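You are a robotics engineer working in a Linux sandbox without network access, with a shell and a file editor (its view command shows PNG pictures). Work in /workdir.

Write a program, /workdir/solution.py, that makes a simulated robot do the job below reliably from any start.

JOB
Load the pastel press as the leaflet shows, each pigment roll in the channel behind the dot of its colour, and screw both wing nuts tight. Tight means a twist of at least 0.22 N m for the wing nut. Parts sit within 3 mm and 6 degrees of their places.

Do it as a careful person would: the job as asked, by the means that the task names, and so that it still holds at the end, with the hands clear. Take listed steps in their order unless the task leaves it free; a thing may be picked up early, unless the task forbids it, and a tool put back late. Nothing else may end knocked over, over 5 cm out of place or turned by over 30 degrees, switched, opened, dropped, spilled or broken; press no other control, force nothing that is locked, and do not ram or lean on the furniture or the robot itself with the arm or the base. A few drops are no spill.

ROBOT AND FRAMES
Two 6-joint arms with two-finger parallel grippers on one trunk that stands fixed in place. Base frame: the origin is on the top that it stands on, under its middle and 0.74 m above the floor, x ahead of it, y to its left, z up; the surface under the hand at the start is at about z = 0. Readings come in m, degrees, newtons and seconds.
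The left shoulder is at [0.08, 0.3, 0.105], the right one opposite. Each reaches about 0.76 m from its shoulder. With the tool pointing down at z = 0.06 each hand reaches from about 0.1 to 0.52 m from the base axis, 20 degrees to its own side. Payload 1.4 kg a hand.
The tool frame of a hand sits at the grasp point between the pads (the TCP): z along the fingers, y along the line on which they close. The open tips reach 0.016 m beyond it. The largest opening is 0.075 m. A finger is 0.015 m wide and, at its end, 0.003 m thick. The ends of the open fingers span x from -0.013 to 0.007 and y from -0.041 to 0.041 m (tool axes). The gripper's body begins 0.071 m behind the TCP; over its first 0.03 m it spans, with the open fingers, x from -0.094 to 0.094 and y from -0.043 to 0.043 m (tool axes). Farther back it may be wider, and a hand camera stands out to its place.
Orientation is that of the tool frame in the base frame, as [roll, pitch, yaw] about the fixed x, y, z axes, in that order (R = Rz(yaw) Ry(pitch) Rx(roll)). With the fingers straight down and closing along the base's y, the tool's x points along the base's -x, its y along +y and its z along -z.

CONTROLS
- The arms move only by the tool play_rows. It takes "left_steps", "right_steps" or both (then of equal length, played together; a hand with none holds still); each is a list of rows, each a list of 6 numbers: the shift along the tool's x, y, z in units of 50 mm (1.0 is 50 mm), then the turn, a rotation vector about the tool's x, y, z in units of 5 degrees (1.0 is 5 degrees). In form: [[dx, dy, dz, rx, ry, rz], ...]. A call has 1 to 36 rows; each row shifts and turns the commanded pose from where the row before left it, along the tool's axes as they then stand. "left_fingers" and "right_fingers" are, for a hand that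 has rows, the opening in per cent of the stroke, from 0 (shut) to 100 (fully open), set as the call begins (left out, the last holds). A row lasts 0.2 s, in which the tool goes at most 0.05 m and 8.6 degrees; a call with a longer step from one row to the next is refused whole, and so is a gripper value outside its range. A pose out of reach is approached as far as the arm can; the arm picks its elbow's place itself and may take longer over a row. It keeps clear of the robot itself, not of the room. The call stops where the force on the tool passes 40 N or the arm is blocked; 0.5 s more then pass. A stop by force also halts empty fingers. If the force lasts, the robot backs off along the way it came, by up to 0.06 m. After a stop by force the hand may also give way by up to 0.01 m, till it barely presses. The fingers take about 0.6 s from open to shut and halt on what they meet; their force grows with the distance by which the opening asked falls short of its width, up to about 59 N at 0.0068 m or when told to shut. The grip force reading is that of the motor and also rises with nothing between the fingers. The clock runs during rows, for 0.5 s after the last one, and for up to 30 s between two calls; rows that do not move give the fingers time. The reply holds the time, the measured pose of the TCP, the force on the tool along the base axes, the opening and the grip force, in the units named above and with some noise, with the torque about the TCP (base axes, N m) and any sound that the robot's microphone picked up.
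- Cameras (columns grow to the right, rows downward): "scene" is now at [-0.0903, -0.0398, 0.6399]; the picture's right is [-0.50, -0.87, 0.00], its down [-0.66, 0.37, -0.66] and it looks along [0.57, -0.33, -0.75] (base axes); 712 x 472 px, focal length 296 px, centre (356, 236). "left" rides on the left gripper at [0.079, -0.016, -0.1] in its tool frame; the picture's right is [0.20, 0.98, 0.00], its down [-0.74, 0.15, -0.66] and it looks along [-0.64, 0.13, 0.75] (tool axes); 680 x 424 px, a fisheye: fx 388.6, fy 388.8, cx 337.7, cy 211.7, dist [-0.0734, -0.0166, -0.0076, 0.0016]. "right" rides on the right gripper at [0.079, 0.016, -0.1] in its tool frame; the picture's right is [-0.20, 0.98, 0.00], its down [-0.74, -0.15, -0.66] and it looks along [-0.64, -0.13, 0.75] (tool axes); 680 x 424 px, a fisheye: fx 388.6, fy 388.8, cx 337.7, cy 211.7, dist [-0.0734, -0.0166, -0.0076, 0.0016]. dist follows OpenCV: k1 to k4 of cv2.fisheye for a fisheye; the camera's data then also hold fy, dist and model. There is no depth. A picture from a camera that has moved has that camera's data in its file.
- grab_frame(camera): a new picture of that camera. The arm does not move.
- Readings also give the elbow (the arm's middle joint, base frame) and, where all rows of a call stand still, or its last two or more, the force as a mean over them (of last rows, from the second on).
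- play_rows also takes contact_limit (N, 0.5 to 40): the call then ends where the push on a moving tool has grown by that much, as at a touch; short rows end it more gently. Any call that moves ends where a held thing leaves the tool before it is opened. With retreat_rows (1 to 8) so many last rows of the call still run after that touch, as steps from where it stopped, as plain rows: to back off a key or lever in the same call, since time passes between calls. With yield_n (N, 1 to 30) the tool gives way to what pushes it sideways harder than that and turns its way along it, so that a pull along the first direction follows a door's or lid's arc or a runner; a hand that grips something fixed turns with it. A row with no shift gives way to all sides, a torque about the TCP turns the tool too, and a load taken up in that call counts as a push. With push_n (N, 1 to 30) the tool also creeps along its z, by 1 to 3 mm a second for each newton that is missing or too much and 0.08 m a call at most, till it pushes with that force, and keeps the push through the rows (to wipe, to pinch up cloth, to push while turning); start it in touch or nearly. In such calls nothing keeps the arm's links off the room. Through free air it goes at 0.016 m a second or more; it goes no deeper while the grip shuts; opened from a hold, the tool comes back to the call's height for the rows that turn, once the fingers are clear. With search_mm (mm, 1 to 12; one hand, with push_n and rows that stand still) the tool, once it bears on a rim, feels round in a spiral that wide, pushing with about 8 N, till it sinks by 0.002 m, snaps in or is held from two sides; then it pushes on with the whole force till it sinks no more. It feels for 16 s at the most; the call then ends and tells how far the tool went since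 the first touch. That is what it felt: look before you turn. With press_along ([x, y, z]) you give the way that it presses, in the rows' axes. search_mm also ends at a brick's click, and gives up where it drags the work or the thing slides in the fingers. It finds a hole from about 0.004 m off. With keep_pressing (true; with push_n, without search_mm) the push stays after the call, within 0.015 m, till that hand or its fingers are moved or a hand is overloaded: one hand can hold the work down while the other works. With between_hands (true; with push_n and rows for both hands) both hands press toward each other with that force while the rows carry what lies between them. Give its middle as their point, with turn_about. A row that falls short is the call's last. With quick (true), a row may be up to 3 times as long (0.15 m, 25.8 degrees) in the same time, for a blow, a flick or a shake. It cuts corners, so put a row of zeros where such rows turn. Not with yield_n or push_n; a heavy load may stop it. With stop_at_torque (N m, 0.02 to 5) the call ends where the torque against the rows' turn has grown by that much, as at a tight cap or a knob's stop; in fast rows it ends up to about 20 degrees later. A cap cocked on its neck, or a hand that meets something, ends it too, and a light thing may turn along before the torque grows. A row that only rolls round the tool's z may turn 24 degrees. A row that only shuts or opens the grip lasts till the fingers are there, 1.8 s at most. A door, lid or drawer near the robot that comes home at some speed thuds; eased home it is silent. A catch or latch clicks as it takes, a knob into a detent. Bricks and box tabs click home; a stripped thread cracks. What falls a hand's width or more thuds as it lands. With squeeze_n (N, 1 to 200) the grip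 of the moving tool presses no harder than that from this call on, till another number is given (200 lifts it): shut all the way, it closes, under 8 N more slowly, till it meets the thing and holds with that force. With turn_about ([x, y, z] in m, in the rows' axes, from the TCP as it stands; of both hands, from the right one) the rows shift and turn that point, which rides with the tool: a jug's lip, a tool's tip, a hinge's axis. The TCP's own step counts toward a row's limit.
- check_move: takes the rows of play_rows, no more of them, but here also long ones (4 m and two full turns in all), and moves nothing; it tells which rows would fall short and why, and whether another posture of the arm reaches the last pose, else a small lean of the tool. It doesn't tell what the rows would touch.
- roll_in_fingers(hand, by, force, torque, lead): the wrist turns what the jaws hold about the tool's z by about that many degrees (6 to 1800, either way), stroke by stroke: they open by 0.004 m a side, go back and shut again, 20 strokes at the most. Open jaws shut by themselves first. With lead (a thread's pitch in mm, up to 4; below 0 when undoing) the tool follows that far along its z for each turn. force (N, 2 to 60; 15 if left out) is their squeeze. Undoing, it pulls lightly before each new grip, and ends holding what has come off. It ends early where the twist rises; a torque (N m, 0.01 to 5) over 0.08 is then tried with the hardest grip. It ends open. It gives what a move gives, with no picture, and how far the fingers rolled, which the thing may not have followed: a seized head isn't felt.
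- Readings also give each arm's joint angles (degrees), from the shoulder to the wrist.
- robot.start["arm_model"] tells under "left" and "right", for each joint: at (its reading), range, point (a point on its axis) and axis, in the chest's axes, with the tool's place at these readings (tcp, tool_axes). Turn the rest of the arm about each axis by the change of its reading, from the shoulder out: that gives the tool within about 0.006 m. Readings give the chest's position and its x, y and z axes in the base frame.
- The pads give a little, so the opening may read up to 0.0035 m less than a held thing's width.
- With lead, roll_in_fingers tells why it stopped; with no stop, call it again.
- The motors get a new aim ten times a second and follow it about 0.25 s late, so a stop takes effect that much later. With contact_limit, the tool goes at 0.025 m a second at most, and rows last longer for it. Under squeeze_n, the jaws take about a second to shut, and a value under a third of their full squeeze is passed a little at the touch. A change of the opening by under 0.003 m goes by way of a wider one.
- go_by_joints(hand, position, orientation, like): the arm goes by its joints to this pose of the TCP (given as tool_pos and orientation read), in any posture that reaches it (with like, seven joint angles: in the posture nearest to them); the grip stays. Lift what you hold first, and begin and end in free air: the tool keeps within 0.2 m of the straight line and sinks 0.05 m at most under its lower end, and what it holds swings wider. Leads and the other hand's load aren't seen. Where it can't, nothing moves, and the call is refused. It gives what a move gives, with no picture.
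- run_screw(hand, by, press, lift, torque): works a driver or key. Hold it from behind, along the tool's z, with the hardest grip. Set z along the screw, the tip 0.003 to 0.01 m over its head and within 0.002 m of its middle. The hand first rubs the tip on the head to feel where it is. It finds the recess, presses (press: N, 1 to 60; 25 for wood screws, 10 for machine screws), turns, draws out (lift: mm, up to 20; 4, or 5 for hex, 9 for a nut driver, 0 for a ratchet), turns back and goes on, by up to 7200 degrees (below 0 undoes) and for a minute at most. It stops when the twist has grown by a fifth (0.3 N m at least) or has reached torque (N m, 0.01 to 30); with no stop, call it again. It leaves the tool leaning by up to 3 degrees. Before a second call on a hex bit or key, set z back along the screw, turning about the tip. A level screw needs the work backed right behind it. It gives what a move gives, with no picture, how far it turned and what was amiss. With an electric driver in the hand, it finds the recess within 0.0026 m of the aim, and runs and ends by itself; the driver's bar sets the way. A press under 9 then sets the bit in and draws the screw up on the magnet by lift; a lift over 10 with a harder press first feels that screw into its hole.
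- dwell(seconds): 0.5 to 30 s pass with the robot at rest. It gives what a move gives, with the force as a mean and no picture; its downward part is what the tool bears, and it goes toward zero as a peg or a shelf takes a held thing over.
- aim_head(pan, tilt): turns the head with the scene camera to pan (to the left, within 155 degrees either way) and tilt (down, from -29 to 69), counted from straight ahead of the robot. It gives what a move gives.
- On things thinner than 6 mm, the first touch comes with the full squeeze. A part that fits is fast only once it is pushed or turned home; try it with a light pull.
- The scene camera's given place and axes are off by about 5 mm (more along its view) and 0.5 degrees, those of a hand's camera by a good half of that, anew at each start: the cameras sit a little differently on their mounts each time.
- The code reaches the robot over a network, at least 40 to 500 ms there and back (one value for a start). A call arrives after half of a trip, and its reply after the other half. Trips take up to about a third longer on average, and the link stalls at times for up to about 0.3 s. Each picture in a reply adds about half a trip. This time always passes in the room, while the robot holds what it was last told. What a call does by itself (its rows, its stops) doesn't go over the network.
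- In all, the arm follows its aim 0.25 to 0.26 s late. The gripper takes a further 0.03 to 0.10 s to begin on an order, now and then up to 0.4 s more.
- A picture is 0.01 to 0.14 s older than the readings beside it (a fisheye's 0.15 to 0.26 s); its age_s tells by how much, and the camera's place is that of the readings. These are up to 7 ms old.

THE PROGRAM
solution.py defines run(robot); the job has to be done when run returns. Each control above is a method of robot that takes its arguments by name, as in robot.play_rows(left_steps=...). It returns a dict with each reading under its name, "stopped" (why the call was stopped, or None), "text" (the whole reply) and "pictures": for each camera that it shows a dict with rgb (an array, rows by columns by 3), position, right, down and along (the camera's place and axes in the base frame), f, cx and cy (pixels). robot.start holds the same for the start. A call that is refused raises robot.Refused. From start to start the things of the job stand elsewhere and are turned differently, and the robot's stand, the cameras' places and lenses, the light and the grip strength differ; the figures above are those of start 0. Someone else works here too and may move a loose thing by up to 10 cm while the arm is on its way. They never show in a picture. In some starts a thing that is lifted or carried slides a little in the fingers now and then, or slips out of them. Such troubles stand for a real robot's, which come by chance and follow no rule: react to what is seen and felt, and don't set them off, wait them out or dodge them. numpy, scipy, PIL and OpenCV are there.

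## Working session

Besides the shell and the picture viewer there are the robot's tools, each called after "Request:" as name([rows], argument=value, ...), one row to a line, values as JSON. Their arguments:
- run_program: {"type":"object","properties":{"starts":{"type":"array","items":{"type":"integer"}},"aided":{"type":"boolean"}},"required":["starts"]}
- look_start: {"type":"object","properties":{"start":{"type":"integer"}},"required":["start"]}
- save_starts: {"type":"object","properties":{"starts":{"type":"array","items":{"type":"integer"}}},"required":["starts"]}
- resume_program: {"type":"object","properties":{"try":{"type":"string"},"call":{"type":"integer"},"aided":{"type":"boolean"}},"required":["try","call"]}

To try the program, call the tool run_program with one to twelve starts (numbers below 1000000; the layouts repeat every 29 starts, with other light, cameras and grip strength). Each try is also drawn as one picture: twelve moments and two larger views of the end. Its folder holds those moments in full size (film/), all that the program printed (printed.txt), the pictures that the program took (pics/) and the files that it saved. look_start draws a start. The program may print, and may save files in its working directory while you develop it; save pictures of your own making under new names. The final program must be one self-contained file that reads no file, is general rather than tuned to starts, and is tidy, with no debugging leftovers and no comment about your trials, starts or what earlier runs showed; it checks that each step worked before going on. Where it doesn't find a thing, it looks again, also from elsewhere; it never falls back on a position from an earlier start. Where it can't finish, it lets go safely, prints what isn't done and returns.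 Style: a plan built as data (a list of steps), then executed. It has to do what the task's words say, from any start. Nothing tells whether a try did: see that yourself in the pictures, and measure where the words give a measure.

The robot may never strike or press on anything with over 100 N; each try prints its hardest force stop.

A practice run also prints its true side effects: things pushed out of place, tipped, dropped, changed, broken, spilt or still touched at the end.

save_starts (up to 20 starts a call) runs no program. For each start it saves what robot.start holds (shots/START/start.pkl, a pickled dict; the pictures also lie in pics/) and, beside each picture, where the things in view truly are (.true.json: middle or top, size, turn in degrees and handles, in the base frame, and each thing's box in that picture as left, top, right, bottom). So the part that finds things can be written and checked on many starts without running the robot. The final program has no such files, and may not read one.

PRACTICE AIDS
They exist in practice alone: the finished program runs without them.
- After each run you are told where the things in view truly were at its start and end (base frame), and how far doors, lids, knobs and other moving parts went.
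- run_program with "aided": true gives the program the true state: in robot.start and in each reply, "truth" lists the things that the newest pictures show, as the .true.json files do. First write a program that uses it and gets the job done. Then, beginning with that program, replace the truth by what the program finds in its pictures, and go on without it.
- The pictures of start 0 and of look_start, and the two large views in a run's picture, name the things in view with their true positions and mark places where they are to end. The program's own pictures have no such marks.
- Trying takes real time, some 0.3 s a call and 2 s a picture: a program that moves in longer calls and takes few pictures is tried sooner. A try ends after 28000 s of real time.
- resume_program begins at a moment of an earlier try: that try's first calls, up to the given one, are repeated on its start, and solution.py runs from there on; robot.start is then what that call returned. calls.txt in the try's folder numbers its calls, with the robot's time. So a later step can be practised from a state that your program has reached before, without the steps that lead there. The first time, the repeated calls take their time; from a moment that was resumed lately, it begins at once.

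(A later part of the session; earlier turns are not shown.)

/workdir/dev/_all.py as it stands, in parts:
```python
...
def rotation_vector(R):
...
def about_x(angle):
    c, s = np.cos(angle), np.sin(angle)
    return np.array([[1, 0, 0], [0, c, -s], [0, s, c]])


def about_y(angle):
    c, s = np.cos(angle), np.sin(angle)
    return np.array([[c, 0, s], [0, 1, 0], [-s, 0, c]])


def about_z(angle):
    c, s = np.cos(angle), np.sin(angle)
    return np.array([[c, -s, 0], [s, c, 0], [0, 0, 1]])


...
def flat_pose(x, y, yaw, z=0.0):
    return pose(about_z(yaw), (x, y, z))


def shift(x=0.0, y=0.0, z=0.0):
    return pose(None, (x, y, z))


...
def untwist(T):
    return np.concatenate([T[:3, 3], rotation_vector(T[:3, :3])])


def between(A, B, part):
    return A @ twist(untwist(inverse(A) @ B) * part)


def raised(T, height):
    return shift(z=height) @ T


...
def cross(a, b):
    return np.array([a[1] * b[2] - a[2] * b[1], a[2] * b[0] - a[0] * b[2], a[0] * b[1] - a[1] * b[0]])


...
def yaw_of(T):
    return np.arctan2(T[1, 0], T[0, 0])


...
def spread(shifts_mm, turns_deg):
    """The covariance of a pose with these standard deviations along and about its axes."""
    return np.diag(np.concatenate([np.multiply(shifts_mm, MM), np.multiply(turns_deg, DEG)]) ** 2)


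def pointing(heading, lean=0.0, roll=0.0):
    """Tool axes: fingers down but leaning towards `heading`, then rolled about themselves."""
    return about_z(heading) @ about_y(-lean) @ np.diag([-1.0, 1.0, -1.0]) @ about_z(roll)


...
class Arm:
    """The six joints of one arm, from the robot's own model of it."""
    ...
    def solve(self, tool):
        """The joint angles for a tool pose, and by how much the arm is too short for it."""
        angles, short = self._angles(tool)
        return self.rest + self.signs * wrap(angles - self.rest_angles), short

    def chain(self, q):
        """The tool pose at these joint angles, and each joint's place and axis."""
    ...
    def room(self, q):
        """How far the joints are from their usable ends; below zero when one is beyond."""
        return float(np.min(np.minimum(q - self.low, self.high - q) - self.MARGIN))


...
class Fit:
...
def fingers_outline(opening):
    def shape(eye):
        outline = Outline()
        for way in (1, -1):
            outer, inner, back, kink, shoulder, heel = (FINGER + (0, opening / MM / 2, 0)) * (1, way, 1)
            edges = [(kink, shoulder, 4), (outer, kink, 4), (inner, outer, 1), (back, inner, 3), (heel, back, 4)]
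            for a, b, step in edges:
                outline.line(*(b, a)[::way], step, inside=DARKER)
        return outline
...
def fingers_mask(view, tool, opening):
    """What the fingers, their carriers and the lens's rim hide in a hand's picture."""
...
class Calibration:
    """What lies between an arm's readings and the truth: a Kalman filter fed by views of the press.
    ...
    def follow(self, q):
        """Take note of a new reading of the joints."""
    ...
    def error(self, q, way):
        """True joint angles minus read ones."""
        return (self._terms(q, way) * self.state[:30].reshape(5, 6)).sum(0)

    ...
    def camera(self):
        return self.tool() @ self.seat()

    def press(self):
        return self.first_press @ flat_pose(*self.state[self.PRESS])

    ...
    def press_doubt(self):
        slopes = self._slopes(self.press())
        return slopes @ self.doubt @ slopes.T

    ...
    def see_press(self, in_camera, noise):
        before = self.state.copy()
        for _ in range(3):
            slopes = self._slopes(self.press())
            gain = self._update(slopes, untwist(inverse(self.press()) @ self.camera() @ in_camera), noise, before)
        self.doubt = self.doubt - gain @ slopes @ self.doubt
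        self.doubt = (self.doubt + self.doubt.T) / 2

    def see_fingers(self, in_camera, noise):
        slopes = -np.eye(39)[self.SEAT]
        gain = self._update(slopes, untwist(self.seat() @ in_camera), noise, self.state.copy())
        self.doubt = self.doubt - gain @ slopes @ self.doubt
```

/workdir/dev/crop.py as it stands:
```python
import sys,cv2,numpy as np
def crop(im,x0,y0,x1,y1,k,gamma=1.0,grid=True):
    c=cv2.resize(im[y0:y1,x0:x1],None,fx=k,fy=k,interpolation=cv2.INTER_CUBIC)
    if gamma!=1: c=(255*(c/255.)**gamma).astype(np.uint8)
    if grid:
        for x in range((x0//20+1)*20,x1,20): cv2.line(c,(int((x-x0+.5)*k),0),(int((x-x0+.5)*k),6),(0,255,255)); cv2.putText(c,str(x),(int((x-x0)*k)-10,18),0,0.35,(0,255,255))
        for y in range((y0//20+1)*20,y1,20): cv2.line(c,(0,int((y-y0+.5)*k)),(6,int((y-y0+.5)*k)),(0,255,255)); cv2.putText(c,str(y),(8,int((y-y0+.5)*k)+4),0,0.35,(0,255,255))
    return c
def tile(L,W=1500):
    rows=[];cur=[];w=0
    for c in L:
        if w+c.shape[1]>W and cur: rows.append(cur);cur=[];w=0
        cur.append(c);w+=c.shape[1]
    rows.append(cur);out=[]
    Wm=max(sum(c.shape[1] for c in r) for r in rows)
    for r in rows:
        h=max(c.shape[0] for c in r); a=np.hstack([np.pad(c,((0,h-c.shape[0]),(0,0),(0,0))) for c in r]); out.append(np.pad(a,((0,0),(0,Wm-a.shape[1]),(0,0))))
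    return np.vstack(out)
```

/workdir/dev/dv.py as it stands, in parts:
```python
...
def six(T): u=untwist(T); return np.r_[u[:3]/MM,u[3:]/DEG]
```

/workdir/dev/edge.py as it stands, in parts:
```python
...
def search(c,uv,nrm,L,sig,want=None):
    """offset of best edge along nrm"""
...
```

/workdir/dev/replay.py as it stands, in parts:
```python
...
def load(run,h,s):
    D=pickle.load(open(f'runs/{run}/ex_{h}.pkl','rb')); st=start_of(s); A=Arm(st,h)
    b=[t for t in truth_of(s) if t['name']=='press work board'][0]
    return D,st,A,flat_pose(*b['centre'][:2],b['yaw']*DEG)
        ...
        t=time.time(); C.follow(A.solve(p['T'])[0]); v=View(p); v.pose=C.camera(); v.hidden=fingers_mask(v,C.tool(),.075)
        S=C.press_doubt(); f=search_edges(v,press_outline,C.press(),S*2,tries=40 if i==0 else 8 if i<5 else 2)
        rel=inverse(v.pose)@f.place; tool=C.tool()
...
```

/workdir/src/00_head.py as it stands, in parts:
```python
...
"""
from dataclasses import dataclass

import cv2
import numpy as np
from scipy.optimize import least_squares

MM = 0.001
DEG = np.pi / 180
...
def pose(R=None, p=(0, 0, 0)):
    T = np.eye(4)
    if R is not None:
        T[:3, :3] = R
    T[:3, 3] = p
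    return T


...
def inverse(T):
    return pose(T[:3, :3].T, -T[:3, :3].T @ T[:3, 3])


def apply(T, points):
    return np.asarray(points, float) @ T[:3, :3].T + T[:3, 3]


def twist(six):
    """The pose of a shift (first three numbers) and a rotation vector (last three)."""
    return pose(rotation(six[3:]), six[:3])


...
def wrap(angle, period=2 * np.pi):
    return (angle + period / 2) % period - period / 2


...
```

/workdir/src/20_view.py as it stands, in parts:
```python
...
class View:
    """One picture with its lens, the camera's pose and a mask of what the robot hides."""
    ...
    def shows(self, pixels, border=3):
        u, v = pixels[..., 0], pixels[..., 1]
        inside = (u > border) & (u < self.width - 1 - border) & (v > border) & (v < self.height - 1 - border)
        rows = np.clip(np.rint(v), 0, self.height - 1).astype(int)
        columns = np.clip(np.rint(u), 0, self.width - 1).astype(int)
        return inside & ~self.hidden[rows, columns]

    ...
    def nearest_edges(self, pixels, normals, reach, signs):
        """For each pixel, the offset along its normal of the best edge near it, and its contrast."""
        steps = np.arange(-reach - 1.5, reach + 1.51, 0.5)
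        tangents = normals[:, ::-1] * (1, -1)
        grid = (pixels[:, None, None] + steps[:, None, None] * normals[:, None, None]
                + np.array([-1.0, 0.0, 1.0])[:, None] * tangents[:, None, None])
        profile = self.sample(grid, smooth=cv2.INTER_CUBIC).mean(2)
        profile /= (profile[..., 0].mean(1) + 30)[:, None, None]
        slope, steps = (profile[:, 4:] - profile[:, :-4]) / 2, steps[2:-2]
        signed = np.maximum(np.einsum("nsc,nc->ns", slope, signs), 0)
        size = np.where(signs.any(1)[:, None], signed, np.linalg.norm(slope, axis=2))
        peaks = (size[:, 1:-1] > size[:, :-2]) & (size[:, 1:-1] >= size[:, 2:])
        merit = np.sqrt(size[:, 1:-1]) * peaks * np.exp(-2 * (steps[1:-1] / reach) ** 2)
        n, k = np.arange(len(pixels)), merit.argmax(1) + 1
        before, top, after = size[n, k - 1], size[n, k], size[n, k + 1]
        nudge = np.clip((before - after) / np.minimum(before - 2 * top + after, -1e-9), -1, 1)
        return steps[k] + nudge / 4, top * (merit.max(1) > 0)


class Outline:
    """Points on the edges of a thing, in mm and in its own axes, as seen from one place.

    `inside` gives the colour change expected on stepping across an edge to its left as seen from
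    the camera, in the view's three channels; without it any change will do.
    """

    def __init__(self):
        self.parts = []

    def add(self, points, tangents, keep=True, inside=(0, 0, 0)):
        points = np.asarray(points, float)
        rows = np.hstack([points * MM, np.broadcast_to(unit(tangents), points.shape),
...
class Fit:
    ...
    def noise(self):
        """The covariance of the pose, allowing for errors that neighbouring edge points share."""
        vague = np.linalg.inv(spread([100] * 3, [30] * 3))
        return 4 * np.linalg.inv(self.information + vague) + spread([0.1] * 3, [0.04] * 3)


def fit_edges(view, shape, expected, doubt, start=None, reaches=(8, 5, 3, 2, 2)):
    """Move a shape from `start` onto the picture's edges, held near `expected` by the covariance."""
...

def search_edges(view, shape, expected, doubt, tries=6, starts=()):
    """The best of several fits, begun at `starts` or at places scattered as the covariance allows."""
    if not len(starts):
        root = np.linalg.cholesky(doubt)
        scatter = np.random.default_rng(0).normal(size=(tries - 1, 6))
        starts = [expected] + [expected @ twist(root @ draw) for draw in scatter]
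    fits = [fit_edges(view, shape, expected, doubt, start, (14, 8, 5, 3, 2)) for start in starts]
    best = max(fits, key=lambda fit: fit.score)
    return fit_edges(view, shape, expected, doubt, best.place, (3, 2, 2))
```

View /workdir/v/a.png

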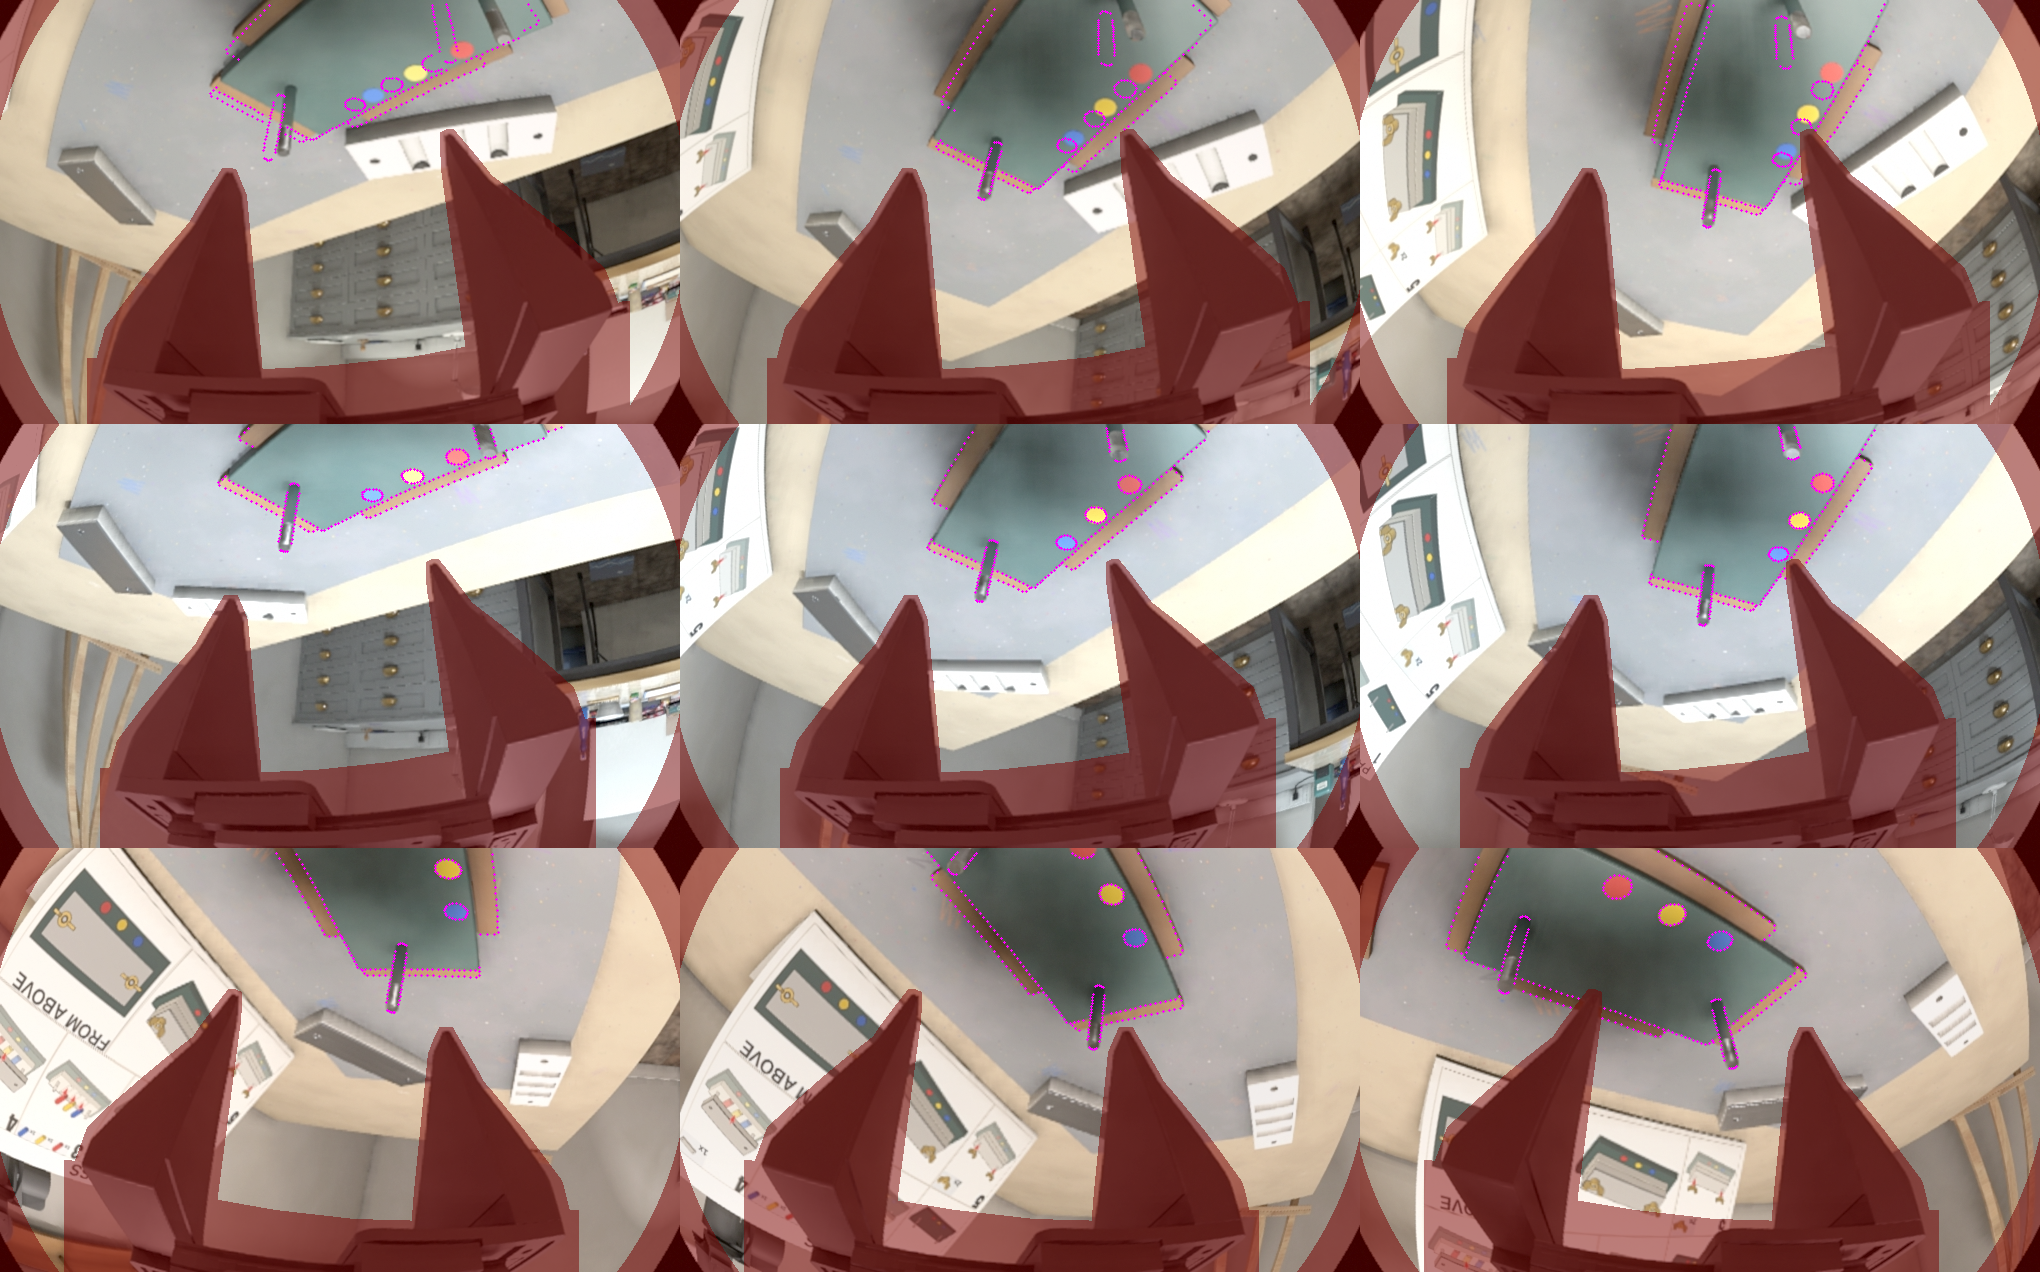

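```bash
cd /workdir; python3 - <<'E'
p='/workdir/src/20_view.py'; s=open(p).read()
s=s.replace('''        return steps[k] + nudge / 4, top * (merit.max(1) > 0)
''','''        return steps[k] + nudge / 4, top * (merit.max(1) > 0)

    @cached_property
    def edge_distances(self):
        """For each of eight directions, every pixel's distance from an edge that runs that way."""
        soft = cv2.GaussianBlur(self.channels, (0, 0), 1.0)
        light = soft[..., :1] + 30
        dx, dy = (cv2.Sobel(soft, cv2.CV_32F, *order, scale=0.125) / light for order in ((1, 0), (0, 1)))
        angle = np.arctan2(2 * (dx * dy).sum(2), (dx * dx - dy * dy).sum(2)) / 2
        size = np.sqrt((dx * dx + dy * dy).sum(2)) * 1000
        edges = cv2.Canny((size * np.cos(angle)).astype(np.int16), (size * np.sin(angle)).astype(np.int16),
                          15, 35, L2gradient=True) > 0
        near = [edges & ~self.hidden & (np.abs(wrap(angle - k * np.pi / 8, np.pi)) < 20 * DEG) for k in range(8)]
        return np.dstack([cv2.distanceTransform((~m).astype(np.uint8), cv2.DIST_L2, 3) for m in near])
''')
i=s.index('def search_edges')
s=s[:i]+'''def rough_scores(view, rows, expected, twists, tolerance):
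    """How well outline points lie on edges, for many small moves away from a pose at once."""
    relative = inverse(view.pose) @ expected
    turns = relative[:3, :3] @ Rotation.from_rotvec(twists[:, 3:]).as_matrix()
    points = rows[:, :3] @ turns.transpose(0, 2, 1) + apply(relative, twists[:, :3])[:, None]
    pixels = view.pixels(points)
    along = view.pixels(points + MM * rows[:, 3:6] @ turns.transpose(0, 2, 1)) - pixels
    way = np.rint(np.arctan2(-along[..., 0], along[..., 1]) * 8 / np.pi).astype(int) % 8
    u, v = np.moveaxis(np.clip(np.rint(pixels), 0, (view.width - 1, view.height - 1)).astype(int), 2, 0)
    closeness = np.maximum(0, 1 - view.edge_distances[v, u, way] / tolerance)
    return np.where(view.shows(pixels), closeness, 0.25).mean(1)


def search_edges(view, shape, expected, doubt, draws=1500, tries=5):
    """Scatter poses as the covariance allows, close in on the best and fit the most promising."""
    random, root = np.random.default_rng(0), np.linalg.cholesky(doubt)
    rows = shape(apply(inverse(expected), view.pose[:3, 3]) / MM).rows()
    rows = rows[random.permutation(len(rows))[:90]]
    twists = random.normal(size=(draws, 6)) @ root.T
    for tolerance, scatter in ((14, 0.25), (8, 0.1), (5, 0.04)):
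        best = twists[np.argsort(-rough_scores(view, rows, expected, twists, tolerance))[:draws // 30]]
        twists = np.vstack([best, np.repeat(best, 15, 0) + scatter * random.normal(size=(15 * len(best), 6)) @ root.T])
    starts = [np.zeros(6)]
    for draw in twists[np.argsort(-rough_scores(view, rows, expected, twists, 4))]:
        if len(starts) < tries and all(np.linalg.norm(np.linalg.solve(root, draw - s)) > 0.8 for s in starts):
            starts.append(draw)
    fits = [fit_edges(view, shape, expected, doubt, expected @ twist(start)) for start in starts]
    return max(fits, key=lambda fit: fit.score)


'''
open(p,'w').write(s)
p='/workdir/src/00_head.py'; s=open(p).read()
s=s.replace('from dataclasses import dataclass\n','from dataclasses import dataclass\nfrom functools import cached_property\n').replace('from scipy.optimize import least_squares\n','from scipy.optimize import least_squares\nfrom scipy.spatial.transform import Rotation\n')
open(p,'w').write(s)
E
sed -i 's/,tries=20); print(.fingers/); print('"'"'fingers/; s/tries=40 if i==0 else 8 if i<5 else 2/draws=9000 if i==0 else 600/' dev/replay.py; python3 dev/replay.py | cut -c1-130 | awk 'NR<36 || /^0|^1 /'
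```

```text
fingers 0.9251426417243462 [ 3.17  1.92 -3.89 -0.12 -0.06  0.11] [0.23 0.22 0.36 0.33 0.31 0.42]
0 0.87 250 [-4.4  -5.41 -1.33  3.69 -1.62  3.27] [20.29 22.01 19.38  3.52  3.05  3.08] 0.86
1 0.93 267 [ 1.41 -0.86  1.19  0.2  -0.28 -0.18] [2.06 2.47 4.26 0.66 0.64 0.28] 0.27
2 0.93 260 [ 0.76 -0.8   0.77 -0.17 -0.28  0.02] [1.29 1.23 0.98 0.26 0.25 0.21] 0.25
3 0.88 298 [ 0.28  0.1  -0.61 -0.15  0.17  0.06] [1.29 1.28 1.2  0.27 0.27 0.18] 0.28
4 0.88 323 [-1.4  -1.18 -0.15 -0.39  0.03  0.31] [1.38 1.57 1.47 0.39 0.24 0.23] 0.29
5 0.87 252 [ 0.48  0.99  0.25 -0.03  0.21 -0.08] [1.42 1.55 1.32 0.34 0.27 0.24] 0.3
6 0.88 300 [-1.    0.67 -0.49  0.2  -0.01  0.03] [1.16 1.16 1.06 0.26 0.25 0.21] 0.28
7 0.85 277 [0.08 0.44 0.8  0.19 0.26 0.01] [1.05 0.96 0.86 0.21 0.21 0.16] 0.25
8 0.84 316 [-0.67 -0.27  0.03 -0.05  0.18  0.06] [1.31 1.23 1.55 0.24 0.26 0.19] 0.27
9 0.92 281 [-0.65 -0.75  0.26 -0.01 -0.08  0.21] [1.21 1.27 1.16 0.24 0.22 0.19] 0.28
10 0.82 310 [-0.29  1.56  0.51  0.04  0.2   0.08] [1.41 1.19 1.13 0.25 0.27 0.2 ] 0.28
11 0.91 271 [-0.64 -0.15  0.88  0.07 -0.02  0.01] [1.11 1.3  1.21 0.23 0.19 0.16] 0.28
12 0.95 240 [ 0.04 -0.4   0.06  0.01 -0.21  0.06] [0.94 1.07 0.99 0.2  0.18 0.14] 0.27
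13 0.93 273 [-0.25  0.1   0.15 -0.06  0.04  0.05] [1.03 1.15 1.08 0.21 0.18 0.14] 0.31
14 0.89 271 [-0.28  0.1   0.09  0.07 -0.08  0.05] [1.08 1.06 1.08 0.19 0.19 0.15] 0.32
15 0.88 302 [-0.65 -0.04 -0.12  0.02 -0.05  0.02] [1.13 1.04 1.04 0.2  0.21 0.15] 0.32
16 0.88 265 [ 0.41 -1.44 -0.68 -0.04  0.17 -0.13] [1.07 1.36 1.07 0.25 0.2  0.17] 0.29
17 0.86 293 [-0.58  0.57  0.41 -0.03  0.03 -0.06] [1.15 1.24 1.17 0.23 0.21 0.17] 0.28
18 0.9 286 [-0.04 -0.44 -0.03 -0.21  0.07 -0.08] [1.03 1.33 1.07 0.24 0.19 0.15] 0.29
19 0.86 303 [-0.36 -0.77 -0.45  0.12  0.04  0.14] [0.95 1.23 1.12 0.24 0.17 0.16] 0.33
20 0.92 283 [-0.4   0.2  -0.28 -0.33 -0.01 -0.08] [0.89 1.21 0.95 0.22 0.16 0.13] 0.29
21 0.85 268 [ 0.08  0.31  0.12 -0.1   0.02  0.05] [1.09 1.12 1.1  0.2  0.19 0.15] 0.31
22 0.93 284 [-0.76 -0.21  0.07  0.03 -0.19  0.01] [0.98 1.17 1.   0.21 0.17 0.14] 0.29
23 0.83 287 [-0.19 -0.06 -0.24 -0.01  0.16 -0.02] [1.15 1.02 1.14 0.19 0.21 0.15] 0.28
24 0.82 288 [ 0.13  0.03  0.07 -0.01  0.13  0.07] [0.27 0.3  0.29 0.08 0.08 0.09] 0.28
25 0.83 289 [-0.21  0.12 -0.15 -0.01  0.04  0.05] [0.29 0.29 0.26 0.07 0.07 0.09] 0.28
[[-0.27  0.35 -0.41  1.99 -3.52 -3.39]
 [ 0.41  0.05  0.4   0.11 -0.04  0.01]
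 [ 0.    0.04  0.24  0.09  0.    0.03]
 [-0.16 -0.05  0.01 -0.04 -0.03 -0.02]
 [-0.01 -0.03  0.08  0.   -0.04 -0.01]] [-2.83 -1.85  3.11  0.12 -0.22 -0.14] [0. 0. 0.]
fingers 0.9161431284436977 [-2.27 -2.2   5.1  -0.09 -0.02 -0.01] [0.27 0.22 0.42 0.34 0.36 0.45]
0 0.85 235 [ 1.43 -5.88  9.58  0.29  2.84  3.61] [20.24 21.99 19.43  3.52  3.04  3.08] 0.87
1 0.91 257 [ 0.37 -1.8  -1.32  0.04  0.17 -0.23] [2.15 2.58 4.52 0.68 0.65 0.29] 0.27
0 0.93 187 [-4.42  3.52  9.19 -0.04  2.5  -3.57] [22.76 19.15 19.39  2.73  3.67  3.08] 0.86
1 0.94 229 [-0.05 -1.11 -0.33 -0.19  0.35  0.12] [2.97 2.26 5.27 0.62 0.74 0.31] 0.24
```

```bash
cd /workdir; cat > src/50_hand.py <<'E'
# ---------------------------------------------------------------------------------------- hand

def read_tool(reply, side):
    roll, pitch, yaw = np.array(reply[side + "_orientation"]) * DEG
    return pose(about_z(yaw) @ about_y(pitch) @ about_x(roll), reply[side + "_tool_pos"])


class Hand:
    """One arm with its gripper and camera, moved to true poses despite friction and misreadings."""

    FRICTION = np.array([0.27, 0.78, 0.55, 0.55, 0.5, 0.38]) * DEG   # a moving joint trails by this
    SCATTER = np.array([0.07, 0.09, 0.13, 0.11, 0.11, 0.11]) * DEG   # and stops this far off
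    STROKE = 75 * MM

    def __init__(self, robot, side, press):
        self.robot, self.side, self.reply = robot, side, robot.start
        self.arm = Arm(robot.start, side)
        self.aim = read_tool(robot.start, side)
        mount = inverse(self.aim) @ View(robot.start["pictures"][side]).read_pose
        self.calibration = Calibration(self.arm, mount, press, self.arm.solve(self.aim)[0])
        self.droop, self.droop_doubt = np.zeros(6), np.full(6, (0.1 * DEG) ** 2)

    def tool(self):
        return self.calibration.tool()

    def joints(self):
        return self.calibration.q + self.calibration.error(self.calibration.q, self.calibration.way)

    def opening(self):
        return self.reply[self.side + "_opening"]

    def force(self):
        return np.array(self.reply[self.side + "_force"])

    def torque(self):
        return np.array(self.reply[self.side + "_ft_torque"])

    def look(self):
        view = View(self.robot.grab_frame(camera=self.side)["pictures"][self.side])
        view.pose = self.calibration.camera()
        view.hidden = fingers_mask(view, self.tool(), self.opening())
        return view

    def _take(self, reply):
        self.reply = reply
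        self.calibration.follow(self.arm.solve(read_tool(reply, self.side))[0])

    def _play(self, commands, opening=None, **options):
        """Send commanded joint angles, one set a row."""
        if opening is not None:
            options[self.side + "_fingers"] = float(np.clip(100 * opening / self.STROKE, 0, 100))
        for first in range(0, len(commands), 36):
            rows = []
            for q in commands[first:first + 36]:
                aim = self.arm.tool(q)
                step, self.aim = untwist(inverse(self.aim) @ aim), aim
                rows.append([float(x) for x in np.concatenate([step[:3] / (50 * MM), step[3:] / (5 * DEG)])])
            self._take(self.robot.play_rows(**{self.side + "_steps": rows}, **options))
            if self.reply["stopped"]:
                return

    def run(self, path, free=True, **options):
        """Go through true joint angles, leading each joint by its friction, then ease off."""
        calibration, before = self.calibration, self.calibration.q
        last, way, push, commands = self.joints(), calibration.way, np.zeros(6), []
        for q in path:
            way = np.clip(way + (q - last) / (0.15 * DEG), -1, 1)
            push = np.clip(push + (q - last) / (0.03 * DEG), -1, 1)
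            goal = q - calibration.error(q - calibration.error(q, way), way)
            commands.append(goal + self.droop + push * self.FRICTION)
            last = q
        self._play(commands + [commands[-1]] * 2 + [goal + self.droop + 0.2 * push * self.FRICTION], **options)
        self.droop_doubt += (0.02 * DEG) ** 2 + (0.003 * np.linalg.norm(calibration.q - before)) ** 2
        if free:
            gain = (np.abs(push) > 0.9) * self.droop_doubt / (self.droop_doubt + (1.5 * self.SCATTER) ** 2)
            self.droop += gain * (goal - calibration.q)
            self.droop_doubt *= 1 - gain

    def straight(self, start, target, step=25 * MM, turn=5 * DEG):
        """True joint angles along a straight line of the tool, slowing towards its end."""
        way = untwist(inverse(start) @ target)
        rows = max(np.linalg.norm(way[:3]) / step, np.linalg.norm(way[3:]) / turn, 1e-3)
        left = np.concatenate([np.arange(rows - 1, 0.5, -1), [min(0.35, rows / 3), 0]])
        return [self.arm.solve(between(start, target, 1 - x / rows))[0] for x in left]

    def move(self, target, step=25 * MM, turn=5 * DEG, **options):
        self.run(self.straight(self.tool(), target, step, turn), **options)

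    def miss(self, target, point, weights):
        """How far a point in the tool's axes is from where it belongs, and how far the tool is turned."""
        tool = self.tool()
        return weights * np.concatenate([apply(target, point) - apply(tool, point),
                                         rotation_vector(target[:3, :3] @ tool[:3, :3].T)])

    def settle(self, target, tolerance, point=(0, 0, 0), weights=(1, 1, 0.6, 0.03, 0.03, 0.03), tries=6):
        """Nudge as few joints as will do until the tool is within `tolerance` of the target."""
        weights = np.array(weights)
        for _ in range(tries):
            miss = self.miss(target, point, weights)
            if np.linalg.norm(miss) < tolerance:
                return True
            tool, places, axes = self.arm.chain(self.joints())
            slopes = weights[:, None] * np.vstack([np.cross(axes, apply(tool, point) - places).T, axes.T])
            options = []
            for subset in range(1, 64):
                chosen = slopes * [subset >> j & 1 for j in range(6)]
                nudge = np.linalg.lstsq(chosen, miss, rcond=None)[0]
                options.append((np.sum((chosen @ nudge - miss) ** 2) + np.sum((chosen * self.SCATTER) ** 2), subset, nudge))
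            self.run([self.joints() + min(options)[2]])
        return np.linalg.norm(self.miss(target, point, weights)) < tolerance

    def grip(self, opening, rows=1, **options):
        self._play([self.arm.solve(self.aim)[0]] * rows, opening, **options)

    def fix(self, view):
        """Improve the calibration with what the view shows of the press; tells whether it showed."""
        calibration = self.calibration
        doubt = calibration.press_doubt()
        rough = np.trace(doubt[:3, :3]) > (10 * MM) ** 2
        fit = search_edges(view, press_outline, calibration.press(), 2 * doubt, 9000 if rough else 300, 8 if rough else 2)
        if fit.share < 0.6 or fit.count < 40:
            return False
        calibration.see_press(inverse(view.pose) @ fit.place, fit.noise())
        view.pose = calibration.camera()
        return True


E
cat > dev/lab.py <<'E'
"""dev harness: call counting, logging, checkpoints"""
import dv
from dv import *
import time,re
RUN=os.path.basename(os.getcwd()); START=int(re.search(r'start(\d+)',RUN).group(1)) if 'start' in RUN else -1
LOG=open('log.txt','a',buffering=1) if START>=0 else sys.stdout
def log(*a): print(*a,file=LOG)
class Spy:
    def __init__(s,robot,n=0): s.r=robot; s.n=n; s.start=robot.start; s.Refused=robot.Refused; s.truth={}; s.note(robot.start)
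    def note(s,r):
        for t in r.get('truth') or []: s.truth.setdefault(t['name'],[])
        names={t['name'] for t in r.get('truth') or []}
        for n in names: s.truth[n]=[t for t in r['truth'] if t['name']==n]
    def __getattr__(s,k):
        if k.startswith('__') or k=='r': raise AttributeError(k)
        f=getattr(s.r,k)
        def g(**kw):
            s.n+=1; r=f(**kw); s.note(r)
            if r.get('stopped'): log('   STOP',s.n,r['stopped'])
            for l in r.get('text','').split('\n'):
                if k!='grab_frame' and l and not re.match(r'(time_s|left|right|chest|head)',l): log('   text',s.n,l)
            return r
        return g
    def __getstate__(s): return {}
def save(name,robot,*things):
    os.makedirs('/workdir/ck',exist_ok=True); pickle.dump((robot.n,robot.truth,things),open(f'/workdir/ck/{START}_{name}.pkl','wb')); log('CHECKPOINT',name,robot.n); print('ck',name,robot.n)
def restore(name,robot):
    n,truth,things=pickle.load(open(f'/workdir/ck/{START}_{name}.pkl','rb')); spy=Spy(robot,n); spy.truth={**truth,**spy.truth}
    for t in things:
        if hasattr(t,'robot'): t.robot=spy
    return (spy,*things)
def shot(robot,view,items,tag=''):
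    os.makedirs('dbg',exist_ok=True); cv2.imwrite(f'dbg/{robot.n:04d}{tag}.jpg',draw(view,items,k=2,full=True,gamma=.8,text=f'{robot.n} {tag}'))
def keep(robot,view,**kw):
    os.makedirs('views',exist_ok=True); d={k:v for k,v in view.__dict__.items() if k not in('channels','edge_distances')}; pickle.dump((d,kw),open(f'views/{robot.n:04d}.pkl','wb'))
def load_view(f):
    d,kw=pickle.load(open(f,'rb')); v=View(dict(rgb=d['rgb'],right=[1,0,0],down=[0,1,0],along=[0,0,1],position=[0,0,0],f=1,cx=0,cy=0)); v.__dict__.update(d); return v,kw
def true_place(t,dz): return flat_pose(*t['centre'][:2],t['yaw']*DEG,t['centre'][2]-dz)
def reachable(hand,T):
    q,short=hand.arm.solve(T); return short==0 and hand.arm.room(q)>0
def least_lean(hand,p,heading,more=2,lo=0):
    for lean in range(lo,70):
        if reachable(hand,pose(pointing(heading,lean*DEG),p)): return (lean+(more if lean>lo else 0))*DEG
def jmove(hand,T,**kw):
    q0=hand.joints(); q1=hand.arm.solve(T)[0]; n=2
    while True:
        Ts=[hand.arm.tool(q0+(q1-q0)*i/n) for i in range(n+1)]; D=[untwist(inverse(a)@b) for a,b in zip(Ts,Ts[1:])]
        if max(np.linalg.norm(d[:3]) for d in D)<0.03 and max(np.linalg.norm(d[3:]) for d in D)<0.1: break
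        n+=1
    hand.run([q0+(q1-q0)*i/n for i in list(range(1,n))+[n-.35,n]],**kw)
def begin(robot):
    """aided start-up: calibrate at the press"""
    robot=Spy(robot); b=robot.truth['press work board'][0]; side='right' if abs(b['yaw'])<160 else 'left'
    hand=Hand(robot,side,flat_pose(*b['centre'][:2],b['yaw']*DEG)); C=hand.calibration; P=C.press()
    ax=np.arctan2(*(P[:2,3]-hand.arm.foot)[::-1]); views=[]
    for dh,lean,back,z in [(0,5,.05,.14),(-45,15,.04,.13),(40,15,.04,.13),(-20,30,.0,.125),(0,0,.09,.12)]:
        h=ax+dh*DEG; p=np.r_[P[:2,3]-back*np.array([np.cos(h),np.sin(h)]),z]
        jmove(hand,pose(pointing(h,least_lean(hand,p,h,lo=lean)),p)); v=hand.look(); views.append(v)
        log('fix',hand.fix(v),robot.n)
        if len(views)==3:
            m=View(robot.start['pictures'][side]); m.channels=np.mean([x.channels for x in views],0); m.pose=C.mount
            f=search_edges(m,fingers_outline(.075),np.eye(4),spread([3,3,3],[.25]*3)); log('fingers',f.share,six(f.place))
            C.see_fingers(inverse(C.mount)@f.place,f.noise())
    return robot,hand
E
cat > solution.py <<'E'
import sys; sys.path.insert(0,'/workdir/dev')
from lab import *
def status(hand,T,tag=''):
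    log(tag,hand.robot.n,'miss',hand.miss(T,(0,0,0),np.r_[[1/MM]*3,[1/DEG]*3]),'droop',hand.droop/DEG,'F',hand.force(),hand.torque(),hand.opening())
def run(robot):
    robot,hand=begin(robot); C=hand.calibration; rng=np.random.default_rng(START)
    save('cal',robot,hand)
    T0=hand.tool()
    for i in range(8):
        T=T0@twist(rng.normal(size=6)*np.r_[[4*MM]*3,[.7*DEG]*3]*(1 if i%2 else 3)); hand.move(T); status(hand,T,'move')
        for k in range(5):
            if hand.settle(T,.3*MM,tries=1): break
            status(hand,T,'   settle')
        status(hand,T,'   end')
    # mould
    M=true_place(robot.truth['lower mould'][0],9*MM); ax=np.arctan2(*(M[:2,3]-hand.arm.foot)[::-1]); h=ax+wrap(yaw_of(M)-ax,np.pi); M=flat_pose(*M[:2,3],h,M[2,3])
    lean=least_lean(hand,M[:3,3]+(0,0,.07),h); log('lean',lean/DEG)
    def grasp(M):
        T=M@pose(pointing(0,lean),(0,0,0)); low=apply(T,[(.0064,0,.016),(-.0065,0,.015)])[:,2].min(); mid=apply(T,(0,0,.011))
        return shift(*(M[:2,3]-mid[:2]),M[2,3]+2.5*MM-low)@T
    jmove(hand,raised(grasp(M),.085)); 
    for up in (.04,0):
        v=hand.look(); f=search_edges(v,lower_outline,M,spread([6,6,2],[.7,.7,3])); log('mould',f.share,six(inverse(M)@f.place)); M=flat_pose(*f.place[:2,3],yaw_of(f.place),f.place[2,3]); shot(robot,v,[(lower_outline,f.place),(press_outline,C.press())])
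        hand.move(raised(grasp(M),up+.004)); status(hand,raised(grasp(M),up+.004))
    hand.settle(grasp(M),.8*MM); status(hand,grasp(M),'at grasp')
    save('grasp',robot,hand,M)
    hand.grip(0,4); status(hand,grasp(M),'closed'); log(hand.reply[hand.side+'_gripper_force'])
    held=inverse(hand.tool())@M
    def see_held(held):
        v=hand.look(); f=search_edges(v,lower_outline,hand.tool()@held,spread([2,2,2],[2,2,2])); new=inverse(hand.tool())@f.place
        log('held',f.share,six(inverse(held)@new),'world',six(f.place)); shot(robot,v,[(lower_outline,f.place),(press_outline,C.press())]); keep(robot,v,place=f.place); return new,v
    held,v=see_held(held)
    T=raised(hand.tool(),.09); d0=hand.droop.copy(); hand.droop_doubt+=(2*DEG)**2; hand.move(T); status(hand,T,'lifted'); hand.move(T); status(hand,T,'lifted')
    tool,pl,axs=hand.arm.chain(hand.joints()); lever=apply(tool@held,(0,0,.009))-pl; log('torque/kg',np.cross(lever,(0,0,9.81)).__mul__(axs).sum(1),'sag',(hand.droop-d0)/DEG)
    held,v=see_held(held)
    save('lifted',robot,hand,held)
E
```

```text
(no output)
```

Request:
run_program(starts=[8,37], aided=true)

```text
start 8: the program ran to its end; ended at 94 s after 61 calls; force stops 0; side effects: press lower is still touched; picture: runs/007_start8/film.png
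truly, at the start (base frame, m): lower mould middle [0.582, -0.196, 0.019], turned 139.0 degrees; steel-backed upper mould middle [0.598, -0.443, 0.02], turned -45.0 degrees; blue pigment roll middle [0.242, -0.098, 0.026], turned 135.0 degrees; yellow pigment roll middle [0.203, -0.059, 0.026], turned 135.0 degrees; red pigment roll middle [0.281, -0.136, 0.026], turned 135.0 degrees; wing nut middle [0.351, -0.045, 0.023], turned 135.0 degrees; wing nut middle [0.291, 0.016, 0.023], turned 135.0 degrees; press bed middle [0.455, -0.252, 0.042], turned 135.0 degrees; press work board middle [0.45, -0.257, 0.011], turned 135.0 degrees; leaflet middle [0.317, -0.535, 0.133], turned 139.0 degrees
truly, at the end (base frame, m): lower mould middle [0.57, -0.199, 0.088], turned 138.0 degrees; steel-backed upper mould middle [0.598, -0.443, 0.02], turned -45.0 degrees; blue pigment roll middle [0.242, -0.098, 0.026], turned 135.0 degrees; yellow pigment roll middle [0.203, -0.059, 0.026], turned 135.0 degrees; red pigment roll middle [0.281, -0.136, 0.026], turned 135.0 degrees; wing nut middle [0.351, -0.045, 0.023], turned 135.0 degrees; wing nut middle [0.291, 0.016, 0.023], turned 135.0 degrees; press bed middle [0.455, -0.252, 0.042], turned 135.0 degrees; press work board middle [0.45, -0.257, 0.011], turned 135.0 degrees; leaflet middle [0.317, -0.535, 0.133], turned 139.0 degrees
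ck cal 10
ck grasp 56
ck lifted 61

start 37: the program ran to its end; ended at 109 s after 66 calls; force stops 0; side effects: press lower is still touched; picture: runs/007_start37/film.png
truly, at the start (base frame, m): lower mould middle [0.582, -0.196, 0.019], turned 139.0 degrees; steel-backed upper mould middle [0.598, -0.443, 0.02], turned -45.0 degrees; blue pigment roll middle [0.242, -0.098, 0.026], turned 135.0 degrees; yellow pigment roll middle [0.203, -0.059, 0.026], turned 135.0 degrees; red pigment roll middle [0.281, -0.136, 0.026], turned 135.0 degrees; wing nut middle [0.351, -0.045, 0.023], turned 135.0 degrees; wing nut middle [0.291, 0.016, 0.023], turned 135.0 degrees; press bed middle [0.455, -0.252, 0.042], turned 135.0 degrees; press work board middle [0.45, -0.257, 0.011], turned 135.0 degrees; leaflet middle [0.317, -0.535, 0.133], turned 139.0 degrees
truly, at the end (base frame, m): lower mould middle [0.571, -0.197, 0.09], turned 139.0 degrees; steel-backed upper mould middle [0.598, -0.443, 0.02], turned -45.0 degrees; blue pigment roll middle [0.242, -0.098, 0.026], turned 135.0 degrees; yellow pigment roll middle [0.203, -0.059, 0.026], turned 135.0 degrees; red pigment roll middle [0.281, -0.136, 0.026], turned 135.0 degrees; wing nut middle [0.351, -0.045, 0.023], turned 135.0 degrees; wing nut middle [0.291, 0.016, 0.023], turned 135.0 degrees; press bed middle [0.455, -0.252, 0.042], turned 135.0 degrees; press work board middle [0.45, -0.257, 0.011], turned 135.0 degrees; leaflet middle [0.317, -0.535, 0.133], turned 139.0 degrees
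ck cal 10
ck grasp 61
ck lifted 66
```

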